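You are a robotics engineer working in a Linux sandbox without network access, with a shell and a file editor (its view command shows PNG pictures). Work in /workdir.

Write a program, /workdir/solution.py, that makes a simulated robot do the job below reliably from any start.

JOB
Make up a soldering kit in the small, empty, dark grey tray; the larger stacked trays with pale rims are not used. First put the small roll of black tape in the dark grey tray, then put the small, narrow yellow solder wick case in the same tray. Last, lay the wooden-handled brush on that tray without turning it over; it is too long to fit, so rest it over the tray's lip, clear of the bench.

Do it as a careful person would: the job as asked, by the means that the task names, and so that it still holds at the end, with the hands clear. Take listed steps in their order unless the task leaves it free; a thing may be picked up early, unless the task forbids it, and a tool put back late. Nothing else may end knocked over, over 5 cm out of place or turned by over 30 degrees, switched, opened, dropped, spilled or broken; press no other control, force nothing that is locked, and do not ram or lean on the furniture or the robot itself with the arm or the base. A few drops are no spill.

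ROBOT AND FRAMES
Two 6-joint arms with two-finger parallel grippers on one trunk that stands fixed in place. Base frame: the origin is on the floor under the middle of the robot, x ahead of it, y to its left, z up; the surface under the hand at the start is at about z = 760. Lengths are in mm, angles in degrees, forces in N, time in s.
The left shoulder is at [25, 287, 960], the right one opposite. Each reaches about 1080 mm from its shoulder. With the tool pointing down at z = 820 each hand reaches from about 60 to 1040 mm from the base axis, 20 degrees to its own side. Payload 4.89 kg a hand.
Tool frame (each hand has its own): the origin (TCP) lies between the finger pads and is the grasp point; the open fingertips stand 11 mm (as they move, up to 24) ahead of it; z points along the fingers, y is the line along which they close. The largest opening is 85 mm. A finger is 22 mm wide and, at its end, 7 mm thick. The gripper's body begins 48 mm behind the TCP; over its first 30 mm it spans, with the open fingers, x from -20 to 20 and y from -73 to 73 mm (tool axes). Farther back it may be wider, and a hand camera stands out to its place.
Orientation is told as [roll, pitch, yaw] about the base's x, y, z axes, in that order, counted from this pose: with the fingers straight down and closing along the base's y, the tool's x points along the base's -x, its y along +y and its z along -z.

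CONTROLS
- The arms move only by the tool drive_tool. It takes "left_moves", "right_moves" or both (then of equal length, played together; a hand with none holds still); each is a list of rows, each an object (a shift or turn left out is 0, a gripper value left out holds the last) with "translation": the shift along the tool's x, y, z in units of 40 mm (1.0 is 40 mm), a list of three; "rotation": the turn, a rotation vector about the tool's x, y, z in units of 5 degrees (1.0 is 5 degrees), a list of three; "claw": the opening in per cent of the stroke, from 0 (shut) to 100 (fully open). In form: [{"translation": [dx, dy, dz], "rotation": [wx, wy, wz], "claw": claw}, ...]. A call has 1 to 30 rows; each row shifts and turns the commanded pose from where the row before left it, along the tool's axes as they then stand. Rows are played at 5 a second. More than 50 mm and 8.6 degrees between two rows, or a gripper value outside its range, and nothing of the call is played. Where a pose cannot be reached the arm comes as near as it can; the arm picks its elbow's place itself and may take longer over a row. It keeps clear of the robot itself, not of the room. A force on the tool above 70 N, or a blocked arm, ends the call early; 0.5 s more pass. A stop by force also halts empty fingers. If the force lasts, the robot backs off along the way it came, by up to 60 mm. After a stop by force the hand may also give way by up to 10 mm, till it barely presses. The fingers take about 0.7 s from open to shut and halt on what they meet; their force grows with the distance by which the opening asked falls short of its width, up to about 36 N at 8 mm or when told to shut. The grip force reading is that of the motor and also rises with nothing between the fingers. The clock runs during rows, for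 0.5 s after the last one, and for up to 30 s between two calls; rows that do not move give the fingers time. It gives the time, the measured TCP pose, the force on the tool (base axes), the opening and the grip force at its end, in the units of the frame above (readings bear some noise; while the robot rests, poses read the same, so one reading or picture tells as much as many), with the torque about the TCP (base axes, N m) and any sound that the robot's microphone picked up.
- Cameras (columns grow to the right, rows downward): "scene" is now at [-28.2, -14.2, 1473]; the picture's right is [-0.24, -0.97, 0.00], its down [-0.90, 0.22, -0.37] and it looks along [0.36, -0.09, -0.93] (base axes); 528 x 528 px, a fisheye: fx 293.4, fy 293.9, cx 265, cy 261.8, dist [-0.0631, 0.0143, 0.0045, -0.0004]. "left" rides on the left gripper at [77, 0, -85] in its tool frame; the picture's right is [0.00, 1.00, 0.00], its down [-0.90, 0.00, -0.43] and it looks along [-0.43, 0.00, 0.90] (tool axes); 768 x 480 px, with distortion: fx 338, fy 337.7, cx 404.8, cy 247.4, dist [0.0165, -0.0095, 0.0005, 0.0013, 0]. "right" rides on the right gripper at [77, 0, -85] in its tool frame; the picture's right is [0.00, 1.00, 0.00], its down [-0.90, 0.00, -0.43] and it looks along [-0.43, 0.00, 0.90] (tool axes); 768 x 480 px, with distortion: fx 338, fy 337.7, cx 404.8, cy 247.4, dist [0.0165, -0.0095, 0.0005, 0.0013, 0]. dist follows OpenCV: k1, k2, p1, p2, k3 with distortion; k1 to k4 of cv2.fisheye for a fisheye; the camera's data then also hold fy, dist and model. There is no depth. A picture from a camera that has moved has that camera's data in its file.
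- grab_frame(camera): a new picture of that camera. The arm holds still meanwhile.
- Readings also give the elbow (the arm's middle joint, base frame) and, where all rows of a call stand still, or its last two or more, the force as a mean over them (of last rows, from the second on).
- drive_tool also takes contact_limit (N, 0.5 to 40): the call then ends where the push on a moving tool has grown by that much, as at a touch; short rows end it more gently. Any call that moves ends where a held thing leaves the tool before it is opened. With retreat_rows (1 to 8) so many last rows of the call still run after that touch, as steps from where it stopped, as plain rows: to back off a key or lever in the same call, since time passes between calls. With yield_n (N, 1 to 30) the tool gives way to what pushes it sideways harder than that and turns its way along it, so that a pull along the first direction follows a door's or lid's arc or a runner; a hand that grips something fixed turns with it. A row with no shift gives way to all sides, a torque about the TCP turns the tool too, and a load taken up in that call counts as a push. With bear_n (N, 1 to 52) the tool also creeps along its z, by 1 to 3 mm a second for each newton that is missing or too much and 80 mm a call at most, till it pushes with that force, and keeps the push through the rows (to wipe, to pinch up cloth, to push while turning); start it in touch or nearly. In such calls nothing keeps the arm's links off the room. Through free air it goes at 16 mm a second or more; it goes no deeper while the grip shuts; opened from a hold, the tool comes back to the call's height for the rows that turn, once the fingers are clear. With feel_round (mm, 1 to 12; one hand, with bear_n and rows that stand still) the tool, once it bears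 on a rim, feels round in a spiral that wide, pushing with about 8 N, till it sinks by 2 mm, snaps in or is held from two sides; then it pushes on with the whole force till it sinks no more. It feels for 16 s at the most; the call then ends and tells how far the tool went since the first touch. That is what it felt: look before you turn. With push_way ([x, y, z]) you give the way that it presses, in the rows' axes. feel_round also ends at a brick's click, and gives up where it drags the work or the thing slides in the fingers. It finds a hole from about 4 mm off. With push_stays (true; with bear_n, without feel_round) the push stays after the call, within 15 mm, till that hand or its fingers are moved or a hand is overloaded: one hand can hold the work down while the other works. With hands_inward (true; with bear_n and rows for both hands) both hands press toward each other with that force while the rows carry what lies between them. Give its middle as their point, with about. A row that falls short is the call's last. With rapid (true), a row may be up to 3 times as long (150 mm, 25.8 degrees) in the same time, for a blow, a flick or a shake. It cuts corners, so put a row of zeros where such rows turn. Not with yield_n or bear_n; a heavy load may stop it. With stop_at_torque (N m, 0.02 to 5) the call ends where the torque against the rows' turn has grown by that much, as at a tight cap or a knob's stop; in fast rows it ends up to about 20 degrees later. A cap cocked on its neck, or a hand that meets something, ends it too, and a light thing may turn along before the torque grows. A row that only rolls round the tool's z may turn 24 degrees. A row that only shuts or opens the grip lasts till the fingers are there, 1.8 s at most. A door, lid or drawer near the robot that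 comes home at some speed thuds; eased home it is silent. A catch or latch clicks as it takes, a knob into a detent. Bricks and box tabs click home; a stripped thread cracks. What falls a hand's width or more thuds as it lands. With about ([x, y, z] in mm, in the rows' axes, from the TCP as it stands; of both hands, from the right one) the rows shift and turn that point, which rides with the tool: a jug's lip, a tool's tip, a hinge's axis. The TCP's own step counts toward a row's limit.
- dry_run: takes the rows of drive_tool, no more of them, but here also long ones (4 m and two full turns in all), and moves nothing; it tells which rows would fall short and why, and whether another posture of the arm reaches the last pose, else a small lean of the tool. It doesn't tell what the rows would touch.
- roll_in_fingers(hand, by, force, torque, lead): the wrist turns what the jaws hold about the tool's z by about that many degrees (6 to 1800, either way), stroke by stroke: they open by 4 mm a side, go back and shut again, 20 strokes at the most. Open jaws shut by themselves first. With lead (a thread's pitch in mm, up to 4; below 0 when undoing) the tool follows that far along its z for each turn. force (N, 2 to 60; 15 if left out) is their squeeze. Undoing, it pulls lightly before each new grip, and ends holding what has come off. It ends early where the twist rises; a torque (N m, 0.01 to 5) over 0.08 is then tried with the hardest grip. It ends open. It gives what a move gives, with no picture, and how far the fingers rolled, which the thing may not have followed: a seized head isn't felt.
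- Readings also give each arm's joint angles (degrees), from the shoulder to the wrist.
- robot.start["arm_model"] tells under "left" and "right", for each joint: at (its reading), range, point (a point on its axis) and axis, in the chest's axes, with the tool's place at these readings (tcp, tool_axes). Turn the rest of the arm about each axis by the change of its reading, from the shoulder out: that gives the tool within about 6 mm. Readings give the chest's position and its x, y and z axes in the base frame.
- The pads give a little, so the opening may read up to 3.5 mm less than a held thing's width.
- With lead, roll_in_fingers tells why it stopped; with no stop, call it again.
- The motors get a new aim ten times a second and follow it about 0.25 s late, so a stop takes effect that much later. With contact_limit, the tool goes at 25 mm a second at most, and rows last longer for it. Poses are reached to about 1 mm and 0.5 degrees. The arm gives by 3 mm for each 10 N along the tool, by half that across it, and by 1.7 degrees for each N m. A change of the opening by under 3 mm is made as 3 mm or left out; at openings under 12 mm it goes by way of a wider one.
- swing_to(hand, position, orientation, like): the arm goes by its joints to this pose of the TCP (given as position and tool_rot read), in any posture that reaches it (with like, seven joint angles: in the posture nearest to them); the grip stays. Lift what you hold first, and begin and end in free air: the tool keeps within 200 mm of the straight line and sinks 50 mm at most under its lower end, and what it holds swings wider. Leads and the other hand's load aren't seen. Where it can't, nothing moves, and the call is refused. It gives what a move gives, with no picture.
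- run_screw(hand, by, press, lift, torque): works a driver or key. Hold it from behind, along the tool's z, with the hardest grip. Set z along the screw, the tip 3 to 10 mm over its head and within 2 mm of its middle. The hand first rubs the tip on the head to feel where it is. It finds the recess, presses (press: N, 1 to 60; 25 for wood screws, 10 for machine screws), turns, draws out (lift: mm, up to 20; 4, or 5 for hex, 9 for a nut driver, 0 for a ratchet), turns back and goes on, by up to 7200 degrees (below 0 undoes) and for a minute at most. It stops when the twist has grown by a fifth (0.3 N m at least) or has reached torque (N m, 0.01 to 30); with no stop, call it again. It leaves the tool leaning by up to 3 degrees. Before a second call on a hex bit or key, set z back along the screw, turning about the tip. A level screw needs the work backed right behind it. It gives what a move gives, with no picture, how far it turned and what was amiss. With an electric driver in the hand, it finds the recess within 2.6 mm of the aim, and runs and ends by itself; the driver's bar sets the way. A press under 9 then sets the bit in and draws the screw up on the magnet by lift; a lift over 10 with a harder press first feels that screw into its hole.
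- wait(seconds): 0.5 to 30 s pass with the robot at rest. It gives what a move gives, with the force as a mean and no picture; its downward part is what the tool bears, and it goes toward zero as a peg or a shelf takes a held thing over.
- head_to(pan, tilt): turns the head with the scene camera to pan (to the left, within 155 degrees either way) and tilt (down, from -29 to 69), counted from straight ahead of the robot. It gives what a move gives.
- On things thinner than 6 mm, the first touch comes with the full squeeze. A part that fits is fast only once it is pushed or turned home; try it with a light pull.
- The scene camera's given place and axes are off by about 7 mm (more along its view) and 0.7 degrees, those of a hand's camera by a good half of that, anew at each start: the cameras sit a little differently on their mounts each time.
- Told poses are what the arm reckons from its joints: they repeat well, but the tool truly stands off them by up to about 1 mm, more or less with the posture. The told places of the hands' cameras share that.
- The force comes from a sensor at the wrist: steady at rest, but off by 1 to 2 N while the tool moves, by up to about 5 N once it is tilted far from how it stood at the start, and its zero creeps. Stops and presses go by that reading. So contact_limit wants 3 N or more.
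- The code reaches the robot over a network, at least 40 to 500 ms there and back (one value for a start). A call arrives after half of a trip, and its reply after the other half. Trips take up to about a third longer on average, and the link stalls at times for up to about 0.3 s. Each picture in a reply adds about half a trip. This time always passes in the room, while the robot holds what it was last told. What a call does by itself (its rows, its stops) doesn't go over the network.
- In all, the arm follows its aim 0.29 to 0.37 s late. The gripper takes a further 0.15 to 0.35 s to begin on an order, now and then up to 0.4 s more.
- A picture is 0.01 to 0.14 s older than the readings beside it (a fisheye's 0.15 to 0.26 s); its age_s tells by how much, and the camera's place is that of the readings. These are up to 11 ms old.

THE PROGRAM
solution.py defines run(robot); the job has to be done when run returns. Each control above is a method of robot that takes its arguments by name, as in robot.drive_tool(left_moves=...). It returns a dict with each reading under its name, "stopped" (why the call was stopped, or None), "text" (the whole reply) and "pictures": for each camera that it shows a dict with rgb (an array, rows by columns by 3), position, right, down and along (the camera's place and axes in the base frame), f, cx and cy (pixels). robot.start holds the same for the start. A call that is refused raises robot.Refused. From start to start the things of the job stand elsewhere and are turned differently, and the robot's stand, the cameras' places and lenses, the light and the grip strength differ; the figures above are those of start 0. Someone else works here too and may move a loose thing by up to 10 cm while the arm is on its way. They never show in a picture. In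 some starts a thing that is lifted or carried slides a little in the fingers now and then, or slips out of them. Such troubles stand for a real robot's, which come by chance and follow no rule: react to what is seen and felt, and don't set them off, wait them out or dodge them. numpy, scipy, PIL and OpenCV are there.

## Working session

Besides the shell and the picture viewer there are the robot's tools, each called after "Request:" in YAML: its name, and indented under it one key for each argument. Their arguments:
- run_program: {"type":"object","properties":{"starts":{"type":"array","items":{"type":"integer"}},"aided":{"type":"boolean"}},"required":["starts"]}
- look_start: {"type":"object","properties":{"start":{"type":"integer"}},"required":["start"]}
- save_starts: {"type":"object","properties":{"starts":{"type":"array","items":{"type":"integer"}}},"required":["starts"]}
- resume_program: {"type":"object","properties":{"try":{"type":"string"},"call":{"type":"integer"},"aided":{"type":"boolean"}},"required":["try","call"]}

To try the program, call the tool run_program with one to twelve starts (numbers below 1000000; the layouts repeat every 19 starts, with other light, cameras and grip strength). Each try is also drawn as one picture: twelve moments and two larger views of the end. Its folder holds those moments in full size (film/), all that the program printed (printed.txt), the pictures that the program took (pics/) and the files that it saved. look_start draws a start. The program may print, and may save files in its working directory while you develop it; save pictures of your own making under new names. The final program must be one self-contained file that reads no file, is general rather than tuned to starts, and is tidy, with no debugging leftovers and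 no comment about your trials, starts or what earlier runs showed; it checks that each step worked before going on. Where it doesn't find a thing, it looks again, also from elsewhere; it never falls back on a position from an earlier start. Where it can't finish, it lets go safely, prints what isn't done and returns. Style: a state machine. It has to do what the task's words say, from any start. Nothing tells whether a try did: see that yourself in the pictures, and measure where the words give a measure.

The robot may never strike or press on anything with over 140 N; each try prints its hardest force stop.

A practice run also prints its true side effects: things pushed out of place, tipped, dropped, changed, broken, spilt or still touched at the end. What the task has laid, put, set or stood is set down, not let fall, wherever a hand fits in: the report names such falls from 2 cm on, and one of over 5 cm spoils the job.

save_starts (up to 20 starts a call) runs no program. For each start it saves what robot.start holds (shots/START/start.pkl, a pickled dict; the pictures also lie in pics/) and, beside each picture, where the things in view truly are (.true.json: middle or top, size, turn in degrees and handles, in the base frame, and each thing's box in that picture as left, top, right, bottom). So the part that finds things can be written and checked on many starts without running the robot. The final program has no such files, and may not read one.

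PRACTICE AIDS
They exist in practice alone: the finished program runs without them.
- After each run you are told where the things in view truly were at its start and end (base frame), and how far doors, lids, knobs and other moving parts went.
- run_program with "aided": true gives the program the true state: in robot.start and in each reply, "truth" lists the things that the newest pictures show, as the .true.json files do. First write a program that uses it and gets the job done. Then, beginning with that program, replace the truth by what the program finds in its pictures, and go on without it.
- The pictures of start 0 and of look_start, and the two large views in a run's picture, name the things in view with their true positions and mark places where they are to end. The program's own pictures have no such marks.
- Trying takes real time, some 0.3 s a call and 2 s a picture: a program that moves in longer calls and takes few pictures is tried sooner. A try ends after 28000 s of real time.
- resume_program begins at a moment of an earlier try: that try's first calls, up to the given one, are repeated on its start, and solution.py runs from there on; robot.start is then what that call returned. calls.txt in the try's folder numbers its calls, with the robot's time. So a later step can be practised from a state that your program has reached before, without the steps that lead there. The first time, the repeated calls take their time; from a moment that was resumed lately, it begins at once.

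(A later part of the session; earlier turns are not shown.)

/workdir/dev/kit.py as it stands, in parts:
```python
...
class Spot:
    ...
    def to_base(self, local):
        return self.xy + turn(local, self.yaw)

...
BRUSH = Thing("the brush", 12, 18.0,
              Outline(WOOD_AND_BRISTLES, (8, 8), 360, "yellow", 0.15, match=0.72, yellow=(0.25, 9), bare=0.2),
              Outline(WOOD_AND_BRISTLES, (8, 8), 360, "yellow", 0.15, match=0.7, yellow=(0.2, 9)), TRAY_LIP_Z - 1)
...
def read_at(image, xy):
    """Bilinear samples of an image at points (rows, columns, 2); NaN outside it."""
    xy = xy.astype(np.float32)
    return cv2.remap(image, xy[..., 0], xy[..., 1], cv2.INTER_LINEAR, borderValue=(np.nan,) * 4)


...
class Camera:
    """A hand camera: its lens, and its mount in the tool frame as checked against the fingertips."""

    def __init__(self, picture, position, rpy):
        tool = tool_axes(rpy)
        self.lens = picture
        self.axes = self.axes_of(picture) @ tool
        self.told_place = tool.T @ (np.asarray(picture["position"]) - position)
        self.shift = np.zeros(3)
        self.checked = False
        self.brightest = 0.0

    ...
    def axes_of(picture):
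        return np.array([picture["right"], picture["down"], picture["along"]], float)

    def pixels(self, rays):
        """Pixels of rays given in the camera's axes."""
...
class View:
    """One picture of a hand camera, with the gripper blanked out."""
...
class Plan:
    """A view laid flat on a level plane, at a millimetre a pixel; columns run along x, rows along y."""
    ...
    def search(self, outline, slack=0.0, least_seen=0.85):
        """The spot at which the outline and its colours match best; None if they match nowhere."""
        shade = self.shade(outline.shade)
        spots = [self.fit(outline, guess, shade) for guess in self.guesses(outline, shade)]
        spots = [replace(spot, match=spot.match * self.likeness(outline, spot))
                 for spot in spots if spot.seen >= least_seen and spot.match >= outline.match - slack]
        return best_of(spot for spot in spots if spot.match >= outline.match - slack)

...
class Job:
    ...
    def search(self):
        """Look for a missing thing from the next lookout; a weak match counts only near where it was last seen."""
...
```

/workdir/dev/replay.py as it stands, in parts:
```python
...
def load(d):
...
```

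Request:
run_program:
  starts: [52252,53273,54294,55315,56336,57357,58378,59399,60420,61441,62462,63483]
  aided: false

```text
start 52252: the program ran to its end; ended at 281 s after 135 calls; force stops 0; side effects: none; picture: runs/043_start52252/film.png
truly, at the start (base frame, mm): insulating tape roll middle [397.0, -403.0, 768.0], turned 64.0 degrees; salvage tray top [430.0, -30.0, 764.0], turned -174.0 degrees; solder wick case middle [514.0, -250.0, 764.0], turned 19.0 degrees; dusting brush middle [465.0, 204.0, 766.0], turned 49.0 degrees; salvage tray middle [430.0, -30.0, 768.0], turned -174.0 degrees; rosin lid middle [613.0, -72.0, 803.0], turned 90.0 degrees; foam-lined tray middle [703.0, -446.0, 778.0], turned 94.0 degrees; foam-lined tray middle [680.0, -448.0, 766.0], turned 97.0 degrees; marker cap middle [895.0, 55.0, 879.0], turned 90.0 degrees; rosin pot middle [613.0, -72.0, 779.0], turned 90.0 degrees; gel pen middle [757.0, 251.0, 815.0], turned 84.0 degrees; ballpoint pen middle [769.0, 257.0, 827.0], turned 89.0 degrees; flux carton middle [626.0, 235.0, 782.0], turned 82.0 degrees; coin buzzer middle [628.0, -87.0, 762.0], turned 90.0 degrees; steel pick middle [884.0, 43.0, 820.0], turned 88.0 degrees; pocket screwdriver middle [912.0, 109.0, 841.0], turned 90.0 degrees
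truly, at the end (base frame, mm): insulating tape roll middle [454.0, -12.0, 772.0], turned 46.0 degrees; salvage tray top [430.0, -30.0, 764.0], turned -174.0 degrees; solder wick case middle [401.0, -16.0, 768.0], turned 8.0 degrees; dusting brush middle [433.0, -52.0, 781.0], turned 5.0 degrees; salvage tray middle [430.0, -30.0, 768.0], turned -174.0 degrees; video cord middle [350.0, -667.0, 850.0]; monitor middle [435.0, -790.0, 974.0], turned 90.0 degrees; mini computer middle [460.0, -582.0, 779.0], turned 90.0 degrees; multimeter dial middle [665.0, 526.0, 926.0], turned to 0.0 degrees (shut 0.0, open 180.0); multimeter middle [661.0, 526.0, 908.0], turned 89.0 degrees
truly, parts that move: charger start key slides from 0 (shut) to 2 (open) mm: -0 at the start, -0 to -0 on the way, -0 at the end; parts box lid turns from 0 (shut) to 175 (open) degrees: -0 at the start, -0 to -0 on the way, -0 at the end; multimeter dial turns from 0 (shut) to 180 (open) degrees: 0 at the start, 0 to 0 on the way, 0 at the end
the tape is not seen where it was; looking again
the solder wick case slipped out of the fingers; looking again
the solder wick case slipped out of the fingers; looking again
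the tape: in place
the solder wick case: in place
the brush: in place

start 53273: the program ran to its end; ended at 170 s after 75 calls; force stops 0; side effects: none; picture: runs/043_start53273/film.png
truly, at the start (base frame, mm): insulating tape roll middle [586.0, -379.0, 768.0], turned 160.0 degrees; salvage tray top [445.0, 111.0, 764.0], turned -155.0 degrees; solder wick case middle [410.0, -277.0, 764.0], turned 139.0 degrees; dusting brush middle [393.0, 447.0, 766.0], turned 98.0 degrees; salvage tray middle [445.0, 111.0, 768.0], turned -155.0 degrees; multimeter dial middle [715.0, 525.0, 926.0], turned to 0.0 degrees (shut 0.0, open 180.0); multimeter middle [711.0, 526.0, 908.0], turned 89.0 degrees; glue carton middle [685.0, 343.0, 781.0], turned 85.0 degrees; black test lead middle [792.0, 439.0, 832.0]; red test lead middle [834.0, 366.0, 821.0]; soldering tip cleaner middle [759.0, 450.0, 788.0], turned 72.0 degrees; parts cabinet middle [713.0, 556.0, 827.0], turned 89.0 degrees; ballpoint pen middle [819.0, 257.0, 827.0], turned 89.0 degrees; gel pen middle [807.0, 251.0, 815.0], turned 84.0 degrees; flux carton middle [676.0, 235.0, 782.0], turned 82.0 degrees; rosin lid middle [663.0, -72.0, 803.0], turned 90.0 degrees
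truly, at the end (base frame, mm): insulating tape roll middle [460.0, 136.0, 772.0], turned 128.0 degrees; salvage tray top [445.0, 111.0, 764.0], turned -155.0 degrees; solder wick case middle [416.0, 115.0, 768.0], turned -156.0 degrees; dusting brush middle [455.0, 91.0, 781.0], turned 24.0 degrees; salvage tray middle [445.0, 111.0, 768.0], turned -155.0 degrees; video cord middle [400.0, -667.0, 850.0]; monitor middle [485.0, -790.0, 974.0], turned 90.0 degrees; mini computer middle [510.0, -582.0, 779.0], turned 90.0 degrees
truly, parts that move: multimeter dial turns from 0 (shut) to 180 (open) degrees: 0 at the start, 0 to 0 on the way, 0 at the end; parts box lid turns from 0 (shut) to 175 (open) degrees: -0 at the start, -0 to -0 on the way, -0 at the end
the tape: in place
the solder wick case: in place
the brush: in place

start 54294: the program ran to its end; ended at 157 s after 75 calls; force stops 0; side effects: none; picture: runs/043_start54294/film.png
truly, at the start (base frame, mm): insulating tape roll middle [605.0, -237.0, 768.0], turned 112.0 degrees; salvage tray top [485.0, -172.0, 764.0], turned 39.0 degrees; solder wick case middle [618.0, -143.0, 764.0], turned 98.0 degrees; dusting brush middle [397.0, 112.0, 766.0], turned -96.0 degrees; salvage tray middle [485.0, -172.0, 768.0], turned 39.0 degrees; flux carton middle [676.0, 135.0, 782.0], turned 82.0 degrees; glue carton middle [685.0, 243.0, 781.0], turned 85.0 degrees; foam-lined tray middle [730.0, -548.0, 766.0], turned 97.0 degrees; foam-lined tray middle [753.0, -546.0, 778.0], turned 94.0 degrees; rosin lid middle [663.0, -172.0, 803.0], turned 90.0 degrees; gel pen middle [807.0, 151.0, 815.0], turned 84.0 degrees; ballpoint pen middle [819.0, 157.0, 827.0], turned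 89.0 degrees; rosin pot middle [663.0, -172.0, 779.0], turned 90.0 degrees; pen cup middle [801.0, 164.0, 790.0], turned 90.0 degrees; coin buzzer middle [678.0, -187.0, 762.0], turned 90.0 degrees; mini computer middle [510.0, -682.0, 779.0], turned 90.0 degrees
truly, at the end (base frame, mm): insulating tape roll middle [494.0, -144.0, 772.0], turned 81.0 degrees; salvage tray top [485.0, -172.0, 764.0], turned 39.0 degrees; solder wick case middle [454.0, -176.0, 768.0], turned -142.0 degrees; dusting brush middle [496.0, -193.0, 781.0], turned -141.0 degrees; salvage tray middle [485.0, -172.0, 768.0], turned 39.0 degrees; video cord middle [400.0, -767.0, 850.0]; mini computer middle [510.0, -682.0, 779.0], turned 90.0 degrees
truly, parts that move: multimeter dial turns from 0 (shut) to 180 (open) degrees: 0 at the start, 0 to 0 on the way, 0 at the end; parts box lid turns from 0 (shut) to 175 (open) degrees: -0 at the start, -0 to -0 on the way, -0 at the end
the tape: in place
the solder wick case: in place
the brush: in place

start 55315: the program ran to its end; ended at 181 s after 83 calls; force stops 0; side effects: none; picture: runs/043_start55315/film.png
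truly, at the start (base frame, mm): insulating tape roll middle [525.0, -298.0, 768.0], turned -112.0 degrees; salvage tray top [450.0, -123.0, 764.0], turned -154.0 degrees; solder wick case middle [556.0, -194.0, 764.0], turned -87.0 degrees; dusting brush middle [513.0, 44.0, 766.0], turned 55.0 degrees; salvage tray middle [450.0, -123.0, 768.0], turned -154.0 degrees; foam-lined tray middle [703.0, -496.0, 778.0], turned 94.0 degrees; foam-lined tray middle [680.0, -498.0, 766.0], turned 97.0 degrees; flux carton middle [626.0, 185.0, 782.0], turned 82.0 degrees; gel pen middle [757.0, 201.0, 815.0], turned 84.0 degrees; ballpoint pen middle [769.0, 207.0, 827.0], turned 89.0 degrees; glue carton middle [635.0, 293.0, 781.0], turned 85.0 degrees; mouse cord middle [841.0, -502.0, 762.0]; pen cup middle [751.0, 214.0, 790.0], turned 90.0 degrees; rosin lid middle [613.0, -122.0, 803.0], turned 90.0 degrees; mini computer middle [460.0, -632.0, 779.0], turned 90.0 degrees; gasket box middle [885.0, -304.0, 773.0], turned 107.0 degrees
truly, at the end (base frame, mm): insulating tape roll middle [465.0, -98.0, 772.0], turned -145.0 degrees; salvage tray top [450.0, -123.0, 764.0], turned -154.0 degrees; solder wick case middle [418.0, -121.0, 768.0], turned 27.0 degrees; dusting brush middle [459.0, -145.0, 781.0], turned 26.0 degrees; salvage tray middle [450.0, -123.0, 768.0], turned -154.0 degrees; video cord middle [350.0, -717.0, 850.0]; mini computer middle [460.0, -632.0, 779.0], turned 90.0 degrees; monitor middle [435.0, -840.0, 974.0], turned 90.0 degrees; multimeter dial middle [665.0, 475.0, 926.0], turned to 0.0 degrees (shut 0.0, open 180.0); multimeter middle [661.0, 476.0, 908.0], turned 89.0 degrees
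truly, parts that move: multimeter dial turns from 0 (shut) to 180 (open) degrees: 0 at the start, 0 to 0 on the way, 0 at the end; parts box lid turns from 0 (shut) to 175 (open) degrees: -0 at the start, -0 to -0 on the way, -0 at the end
the brush is not seen where it was; looking again
the tape: in place
the solder wick case: in place
the brush: in place

start 56336: the program ran to its end; ended at 187 s after 84 calls; force stops 0; side effects: none; picture: runs/043_start56336/film.png
truly, at the start (base frame, mm): insulating tape roll middle [417.0, -286.0, 768.0], turned -167.0 degrees; salvage tray top [395.0, -18.0, 764.0], turned -6.0 degrees; solder wick case middle [374.0, -162.0, 764.0], turned 111.0 degrees; dusting brush middle [461.0, 190.0, 766.0], turned -152.0 degrees; salvage tray middle [395.0, -18.0, 768.0], turned -6.0 degrees; ballpoint pen middle [769.0, 257.0, 827.0], turned 89.0 degrees; gel pen middle [757.0, 251.0, 815.0], turned 84.0 degrees; flux carton middle [626.0, 235.0, 782.0], turned 82.0 degrees; pen cup middle [751.0, 264.0, 790.0], turned 90.0 degrees; marker cap middle [895.0, 55.0, 879.0], turned 90.0 degrees; glue carton middle [635.0, 343.0, 781.0], turned 85.0 degrees; pocket screwdriver middle [915.0, 175.0, 843.0], turned 90.0 degrees; six-lobe screwdriver middle [917.0, 220.0, 858.0], turned 90.0 degrees; pocket screwdriver middle [912.0, 109.0, 841.0], turned 90.0 degrees; red test lead middle [784.0, 366.0, 821.0]; foam-lined tray middle [703.0, -446.0, 778.0], turned 94.0 degrees
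truly, at the end (base frame, mm): insulating tape roll middle [369.0, -32.0, 772.0], turned 132.0 degrees; salvage tray top [395.0, -18.0, 764.0], turned -6.0 degrees; solder wick case middle [423.0, -37.0, 768.0], turned 174.0 degrees; dusting brush middle [395.0, 3.0, 781.0], turned 171.0 degrees; salvage tray middle [395.0, -18.0, 768.0], turned -6.0 degrees; video cord middle [350.0, -667.0, 850.0]; monitor middle [435.0, -790.0, 974.0], turned 90.0 degrees; mini computer middle [460.0, -582.0, 779.0], turned 90.0 degrees; multimeter dial middle [665.0, 526.0, 926.0], turned to 0.0 degrees (shut 0.0, open 180.0); multimeter middle [661.0, 526.0, 908.0], turned 89.0 degrees
truly, parts that move: multimeter dial turns from 0 (shut) to 180 (open) degrees: 0 at the start, 0 to 0 on the way, 0 at the end
the brush is not seen where it was; looking again
the tape: in place
the solder wick case: in place
the brush: in place

start 57357: the program ran to its end; ended at 176 s after 84 calls; force stops 0; side effects: none; picture: runs/043_start57357/film.png
truly, at the start (base frame, mm): insulating tape roll middle [446.0, -308.0, 768.0], turned -69.0 degrees; salvage tray top [525.0, -10.0, 764.0], turned 160.0 degrees; solder wick case middle [517.0, -183.0, 764.0], turned -55.0 degrees; dusting brush middle [555.0, 416.0, 766.0], turned -174.0 degrees; salvage tray middle [525.0, -10.0, 768.0], turned 160.0 degrees; flux carton middle [726.0, 235.0, 782.0], turned 82.0 degrees; rosin lid middle [713.0, -72.0, 803.0], turned 90.0 degrees; rosin pot middle [713.0, -72.0, 779.0], turned 90.0 degrees; glue carton middle [735.0, 343.0, 781.0], turned 85.0 degrees; coin buzzer middle [728.0, -87.0, 762.0], turned 90.0 degrees; foam-lined tray middle [780.0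, -448.0, 766.0], turned 97.0 degrees; foam-lined tray middle [803.0, -446.0, 778.0], turned 94.0 degrees; gel pen middle [857.0, 251.0, 815.0], turned 84.0 degrees; ballpoint pen middle [869.0, 257.0, 827.0], turned 89.0 degrees; pen cup middle [851.0, 264.0, 790.0], turned 90.0 degrees; mini computer middle [560.0, -582.0, 779.0], turned 90.0 degrees
truly, at the end (base frame, mm): insulating tape roll middle [497.0, -16.0, 772.0], turned 6.0 degrees; salvage tray top [525.0, -10.0, 764.0], turned 160.0 degrees; solder wick case middle [547.0, -35.0, 768.0], turned -20.0 degrees; dusting brush middle [529.0, 13.0, 781.0], turned 161.0 degrees; salvage tray middle [525.0, -10.0, 768.0], turned 160.0 degrees; video cord middle [450.0, -667.0, 850.0]; monitor middle [535.0, -790.0, 974.0], turned 90.0 degrees; mini computer middle [560.0, -582.0, 779.0], turned 90.0 degrees
truly, parts that move: multimeter dial turns from 0 (shut) to 180 (open) degrees: 0 at the start, 0 to 0 on the way, 0 at the end
the solder wick case is not seen where it was; looking again
the tape: in place
the solder wick case: in place
the brush: in place

start 58378: the program ran to its end; ended at 155 s after 74 calls; force stops 0; side effects: none; picture: runs/043_start58378/film.png
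truly, at the start (base frame, mm): insulating tape roll middle [510.0, -501.0, 768.0], turned -177.0 degrees; salvage tray top [439.0, -286.0, 764.0], turned -120.0 degrees; solder wick case middle [577.0, -276.0, 764.0], turned 146.0 degrees; dusting brush middle [616.0, 17.0, 766.0], turned -19.0 degrees; salvage tray middle [439.0, -286.0, 768.0], turned -120.0 degrees; rosin lid middle [663.0, -172.0, 803.0], turned 90.0 degrees; rosin pot middle [663.0, -172.0, 779.0], turned 90.0 degrees; coin buzzer middle [678.0, -187.0, 762.0], turned 90.0 degrees; mini computer middle [510.0, -682.0, 779.0], turned 90.0 degrees; monitor middle [485.0, -890.0, 974.0], turned 90.0 degrees; flux carton middle [676.0, 135.0, 782.0], turned 82.0 degrees; foam-lined tray middle [730.0, -548.0, 766.0], turned 97.0 degrees; foam-lined tray middle [753.0, -546.0, 778.0], turned 94.0 degrees; gel pen middle [807.0, 151.0, 815.0], turned 84.0 degrees; keyboard cord middle [774.0, -739.0, 765.0]; ballpoint pen middle [819.0, 157.0, 827.0], turned 89.0 degrees
truly, at the end (base frame, mm): insulating tape roll middle [438.0, -256.0, 772.0], turned -175.0 degrees; salvage tray top [439.0, -286.0, 764.0], turned -120.0 degrees; solder wick case middle [411.0, -303.0, 768.0], turned 59.0 degrees; dusting brush middle [459.0, -298.0, 781.0], turned 60.0 degrees; salvage tray middle [439.0, -286.0, 768.0], turned -120.0 degrees; video cord middle [400.0, -767.0, 850.0]; mini computer middle [510.0, -682.0, 779.0], turned 90.0 degrees
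truly, parts that move: multimeter dial turns from 0 (shut) to 180 (open) degrees: 0 at the start, 0 to 0 on the way, 0 at the end; parts box lid turns from 0 (shut) to 175 (open) degrees: -0 at the start, -0 to -0 on the way, -0 at the end
the tape: in place
the solder wick case: in place
the brush: in place

start 59399: the program ran to its end; ended at 175 s after 75 calls; force stops 0; side effects: none; picture: runs/043_start59399/film.png
truly, at the start (base frame, mm): insulating tape roll middle [596.0, -296.0, 768.0], turned 68.0 degrees; salvage tray top [582.0, 10.0, 764.0], turned -44.0 degrees; solder wick case middle [663.0, -218.0, 764.0], turned 49.0 degrees; dusting brush middle [532.0, 208.0, 766.0], turned -59.0 degrees; salvage tray middle [582.0, 10.0, 768.0], turned -44.0 degrees; multimeter dial middle [765.0, 476.0, 926.0], turned to 0.0 degrees (shut 0.0, open 180.0); flux carton middle [726.0, 185.0, 782.0], turned 82.0 degrees; glue carton middle [735.0, 293.0, 781.0], turned 85.0 degrees; multimeter middle [761.0, 476.0, 908.0], turned 89.0 degrees; ballpoint pen middle [869.0, 207.0, 827.0], turned 89.0 degrees; gel pen middle [857.0, 201.0, 815.0], turned 84.0 degrees; black test lead middle [842.0, 390.0, 832.0]; pen cup middle [851.0, 214.0, 790.0], turned 90.0 degrees; red test lead middle [884.0, 316.0, 821.0]; parts cabinet middle [763.0, 506.0, 827.0], turned 89.0 degrees; soldering tip cleaner middle [809.0, 400.0, 788.0], turned 72.0 degrees
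truly, at the end (base frame, mm): insulating tape roll middle [554.0, 17.0, 772.0], turned 140.0 degrees; salvage tray top [582.0, 10.0, 764.0], turned -44.0 degrees; solder wick case middle [591.0, -21.0, 768.0], turned -45.0 degrees; dusting brush middle [597.0, 28.0, 781.0], turned -44.0 degrees; salvage tray middle [582.0, 10.0, 768.0], turned -44.0 degrees; video cord middle [450.0, -717.0, 850.0]; monitor middle [535.0, -840.0, 974.0], turned 90.0 degrees; mini computer middle [560.0, -632.0, 779.0], turned 90.0 degrees
truly, parts that move: multimeter dial turns from 0 (shut) to 180 (open) degrees: 0 at the start, 0 to 0 on the way, 0 at the end; parts box lid turns from 0 (shut) to 175 (open) degrees: -0 at the start, -0 to -0 on the way, -0 at the end
the tape: in place
the solder wick case: in place
the brush: in place

start 60420: the program ran to its end; ended at 165 s after 75 calls; force stops 0; side effects: none; picture: runs/043_start60420/film.png
truly, at the start (base frame, mm): insulating tape roll middle [611.0, -197.0, 768.0], turned -156.0 degrees; salvage tray top [505.0, -97.0, 764.0], turned -114.0 degrees; solder wick case middle [529.0, -350.0, 764.0], turned -68.0 degrees; dusting brush middle [529.0, 337.0, 766.0], turned 47.0 degrees; salvage tray middle [505.0, -97.0, 768.0], turned -114.0 degrees; flux carton middle [676.0, 185.0, 782.0], turned 82.0 degrees; glue carton middle [685.0, 293.0, 781.0], turned 85.0 degrees; gel pen middle [807.0, 201.0, 815.0], turned 84.0 degrees; ballpoint pen middle [819.0, 207.0, 827.0], turned 89.0 degrees; pen cup middle [801.0, 214.0, 790.0], turned 90.0 degrees; rosin lid middle [663.0, -122.0, 803.0], turned 90.0 degrees; multimeter dial middle [715.0, 475.0, 926.0], turned to 0.0 degrees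 (shut 0.0, open 180.0); multimeter middle [711.0, 476.0, 908.0], turned 89.0 degrees; red test lead middle [834.0, 316.0, 821.0]; black test lead middle [792.0, 389.0, 832.0]; rosin pot middle [663.0, -122.0, 779.0], turned 90.0 degrees
truly, at the end (base frame, mm): insulating tape roll middle [500.0, -68.0, 772.0], turned -162.0 degrees; salvage tray top [505.0, -97.0, 764.0], turned -114.0 degrees; solder wick case middle [480.0, -112.0, 768.0], turned 66.0 degrees; dusting brush middle [525.0, -107.0, 781.0], turned 66.0 degrees; salvage tray middle [505.0, -97.0, 768.0], turned -114.0 degrees; video cord middle [400.0, -717.0, 850.0]; mini computer middle [510.0, -632.0, 779.0], turned 90.0 degrees; monitor middle [485.0, -840.0, 974.0], turned 90.0 degrees
truly, parts that move: multimeter dial turns from 0 (shut) to 180 (open) degrees: 0 at the start, 0 to 0 on the way, 0 at the end; parts box lid turns from 0 (shut) to 175 (open) degrees: -0 at the start, -0 to -0 on the way, -0 at the end
the tape: in place
the solder wick case: in place
the brush: in place

start 61441: the program ran to its end; ended at 202 s after 89 calls; force stops 0; side effects: none; picture: runs/043_start61441/film.png
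truly, at the start (base frame, mm): insulating tape roll middle [576.0, -33.0, 768.0], turned -90.0 degrees; salvage tray top [400.0, -18.0, 764.0], turned -59.0 degrees; solder wick case middle [491.0, -347.0, 764.0], turned -31.0 degrees; dusting brush middle [510.0, 238.0, 766.0], turned -132.0 degrees; salvage tray middle [400.0, -18.0, 768.0], turned -59.0 degrees; rosin lid middle [613.0, -122.0, 803.0], turned 90.0 degrees; flux carton middle [626.0, 185.0, 782.0], turned 82.0 degrees; rosin pot middle [613.0, -122.0, 779.0], turned 90.0 degrees; coin buzzer middle [628.0, -137.0, 762.0], turned 90.0 degrees; ballpoint pen middle [769.0, 207.0, 827.0], turned 89.0 degrees; gel pen middle [757.0, 201.0, 815.0], turned 84.0 degrees; foam-lined tray middle [680.0, -498.0, 766.0], turned 97.0 degrees; foam-lined tray middle [703.0, -496.0, 778.0], turned 94.0 degrees; glue carton middle [635.0, 293.0, 781.0], turned 85.0 degrees; pen cup middle [751.0, 214.0, 790.0], turned 90.0 degrees; red test lead middle [784.0, 316.0, 821.0]
truly, at the end (base frame, mm): insulating tape roll middle [374.0, -5.0, 772.0], turned -45.0 degrees; salvage tray top [400.0, -18.0, 764.0], turned -59.0 degrees; solder wick case middle [401.0, -52.0, 768.0], turned -59.0 degrees; dusting brush middle [417.0, -3.0, 781.0], turned 121.0 degrees; salvage tray middle [400.0, -18.0, 768.0], turned -59.0 degrees; video cord middle [350.0, -717.0, 850.0]; mini computer middle [460.0, -632.0, 779.0], turned 90.0 degrees; monitor middle [435.0, -840.0, 974.0], turned 90.0 degrees; multimeter dial middle [665.0, 476.0, 926.0], turned to 0.0 degrees (shut 0.0, open 180.0); multimeter middle [661.0, 476.0, 908.0], turned 89.0 degrees
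truly, parts that move: multimeter dial turns from 0 (shut) to 180 (open) degrees: 0 at the start, 0 to 0 on the way, 0 at the end
the brush slipped out of the fingers; looking again
the tape: in place
the solder wick case: in place
the brush: in place

start 62462: the program ran to its end; ended at 166 s after 75 calls; force stops 0; side effects: none; picture: runs/043_start62462/film.png
truly, at the start (base frame, mm): insulating tape roll middle [435.0, 8.0, 768.0], turned -69.0 degrees; salvage tray top [625.0, 63.0, 764.0], turned 18.0 degrees; solder wick case middle [580.0, -293.0, 764.0], turned -179.0 degrees; dusting brush middle [497.0, 297.0, 766.0], turned 98.0 degrees; salvage tray middle [625.0, 63.0, 768.0], turned 18.0 degrees; multimeter dial middle [715.0, 525.0, 926.0], turned to 0.0 degrees (shut 0.0, open 180.0); multimeter middle [711.0, 526.0, 908.0], turned 89.0 degrees; black test lead middle [792.0, 439.0, 832.0]; red test lead middle [834.0, 366.0, 821.0]; ballpoint pen middle [819.0, 257.0, 827.0], turned 89.0 degrees; gel pen middle [807.0, 251.0, 815.0], turned 84.0 degrees; glue carton middle [685.0, 343.0, 781.0], turned 85.0 degrees; pen cup middle [801.0, 264.0, 790.0], turned 90.0 degrees; soldering tip cleaner middle [759.0, 450.0, 788.0], turned 72.0 degrees; parts cabinet middle [713.0, 556.0, 827.0], turned 89.0 degrees; flux carton middle [676.0, 235.0, 782.0], turned 82.0 degrees
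truly, at the end (base frame, mm): insulating tape roll middle [643.0, 84.0, 772.0], turned -141.0 degrees; salvage tray top [625.0, 63.0, 764.0], turned 18.0 degrees; solder wick case middle [596.0, 71.0, 768.0], turned -162.0 degrees; dusting brush middle [631.0, 41.0, 781.0], turned 17.0 degrees; salvage tray middle [625.0, 63.0, 768.0], turned 18.0 degrees; video cord middle [400.0, -667.0, 850.0]; monitor middle [485.0, -790.0, 974.0], turned 90.0 degrees; mini computer middle [510.0, -582.0, 779.0], turned 90.0 degrees
truly, parts that move: multimeter dial turns from 0 (shut) to 180 (open) degrees: 0 at the start, 0 to 0 on the way, 0 at the end; parts box lid turns from 0 (shut) to 175 (open) degrees: -0 at the start, -0 to -0 on the way, -0 at the end
the tape: in place
the solder wick case: in place
the brush: in place

start 63483: the program ran to its end; ended at 244 s after 110 calls; force stops 0; side effects: none; picture: runs/043_start63483/film.png
truly, at the start (base frame, mm): insulating tape roll middle [413.0, -426.0, 768.0], turned 150.0 degrees; salvage tray top [550.0, 6.0, 764.0], turned 135.0 degrees; solder wick case middle [430.0, -333.0, 764.0], turned -166.0 degrees; dusting brush middle [523.0, 411.0, 766.0], turned 92.0 degrees; salvage tray middle [550.0, 6.0, 768.0], turned 135.0 degrees; glue carton middle [685.0, 243.0, 781.0], turned 85.0 degrees; multimeter dial middle [715.0, 425.0, 926.0], turned to 0.0 degrees (shut 0.0, open 180.0); black test lead middle [792.0, 339.0, 832.0]; ballpoint pen middle [819.0, 157.0, 827.0], turned 89.0 degrees; multimeter middle [711.0, 426.0, 908.0], turned 89.0 degrees; flux carton middle [676.0, 135.0, 782.0], turned 82.0 degrees; gel pen middle [807.0, 151.0, 815.0], turned 84.0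 degrees; red test lead middle [834.0, 266.0, 821.0]; pen cup middle [801.0, 164.0, 790.0], turned 90.0 degrees; soldering tip cleaner middle [759.0, 350.0, 788.0], turned 72.0 degrees; parts cabinet middle [713.0, 456.0, 827.0], turned 89.0 degrees
truly, at the end (base frame, mm): insulating tape roll middle [521.0, 13.0, 772.0], turned -134.0 degrees; salvage tray top [550.0, 6.0, 764.0], turned 135.0 degrees; solder wick case middle [561.0, -26.0, 768.0], turned 135.0 degrees; dusting brush middle [564.0, 24.0, 781.0], turned -45.0 degrees; salvage tray middle [550.0, 6.0, 768.0], turned 135.0 degrees; video cord middle [400.0, -767.0, 850.0]; mini computer middle [510.0, -682.0, 779.0], turned 90.0 degrees
truly, parts that move: multimeter dial turns from 0 (shut) to 180 (open) degrees: 0 at the start, 0 to 0 on the way, 0 at the end; parts box lid turns from 0 (shut) to 175 (open) degrees: -0 at the start, -0 to -0 on the way, -0 at the end
the solder wick case is not seen where it was; looking again
the solder wick case slipped out of the fingers; looking again
the tape: in place
the solder wick case: in place
the brush: in place
```

```bash
cd /workdir/dev; cmp kit.py ../solution.py && echo same; cat > grain.py <<'E'
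import json,glob,numpy as np,cv2
from PIL import Image
from kit import *
d='/workdir/runs/043_start61441/pics/'
tiles=[]
for f in sorted(glob.glob(d+'*_left.json'))[2:]:
    p=json.load(open(f)); p['rgb']=np.array(Image.open(f[:-4]+'png').convert('RGB'))
    if not 990<p['position'][2]<1040: continue
    axes=Camera.axes_of(p); R=np.array([[0,1,0],[-.9,0,-.436],[-.436,0,.9]]); tool=axes.T@R
    pos=np.array(p['position'])-tool@[77,0,-85]; yaw=np.degrees(np.arctan2(-tool[1,0],-tool[0,0]))
    cam=Camera(p,pos,[0,0,yaw]); v=View(cam,p,85)
    for lvl,o in ((775,BRUSH.on_tray),(760,BRUSH.on_bench)):
        s=Plan(v,pos[:2],170,lvl).search(o,.15)
        if s: break
    if not s: continue
    xs,ys=np.meshgrid(np.arange(-85,85,.2),np.arange(16,-16,-.2))
    w=s.to_base(np.stack([xs,ys],-1)); P=np.dstack([w,np.full(xs.shape,lvl+10.)])
    t=read_at(v.rgb,cam.pixels((P-v.origin)@v.axes.T)); t=np.nan_to_num(t)
    m=cv2.GaussianBlur(t,(0,0),25); t=np.uint8(np.clip(t+1.5*(t-m),0,255))
    cv2.putText(t,f.split('/')[-1],(5,15),0,.5,(255,0,0)); tiles.append(t)
Image.fromarray(np.vstack(tiles)).save('z.png')
E
python3 grain.py
```

```text
same
```

View /workdir/dev/z.png

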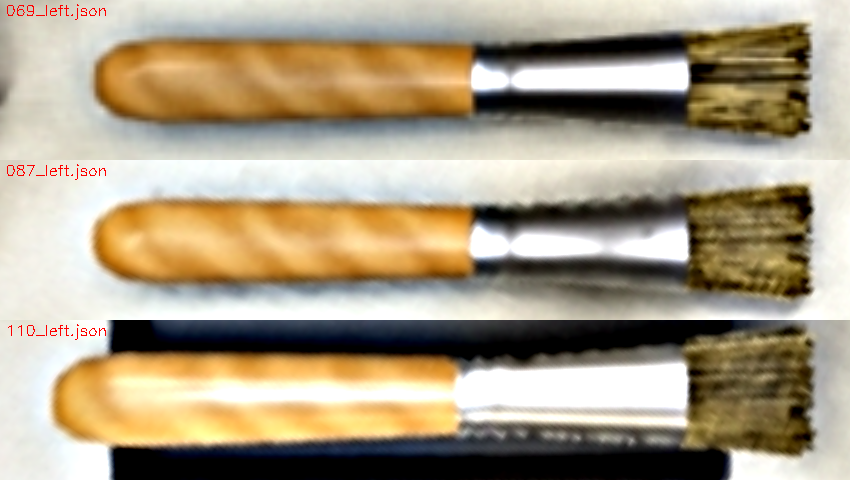

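View /workdir/runs/043_start61441/film.png

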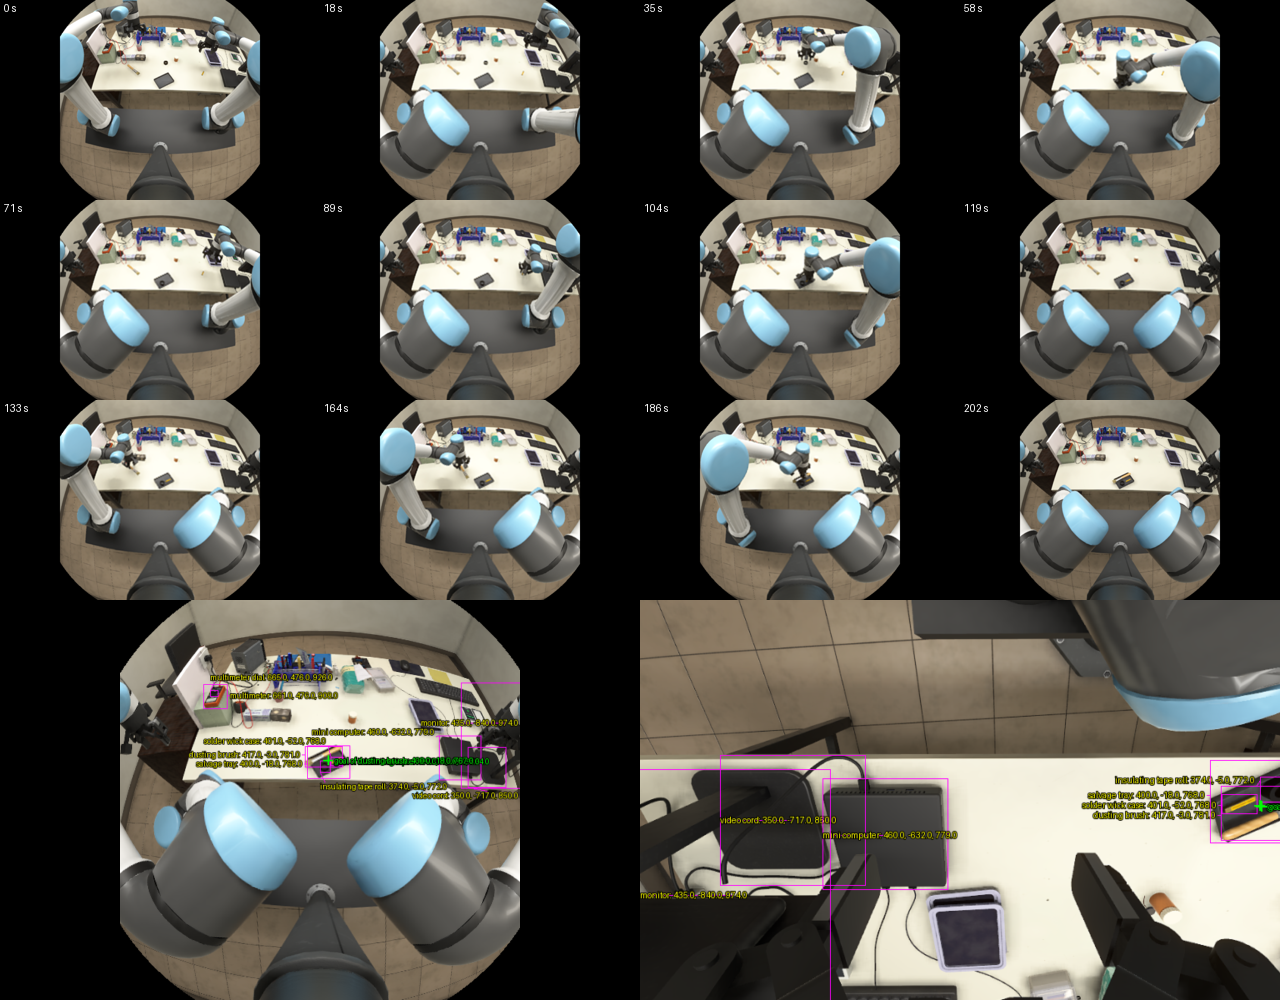

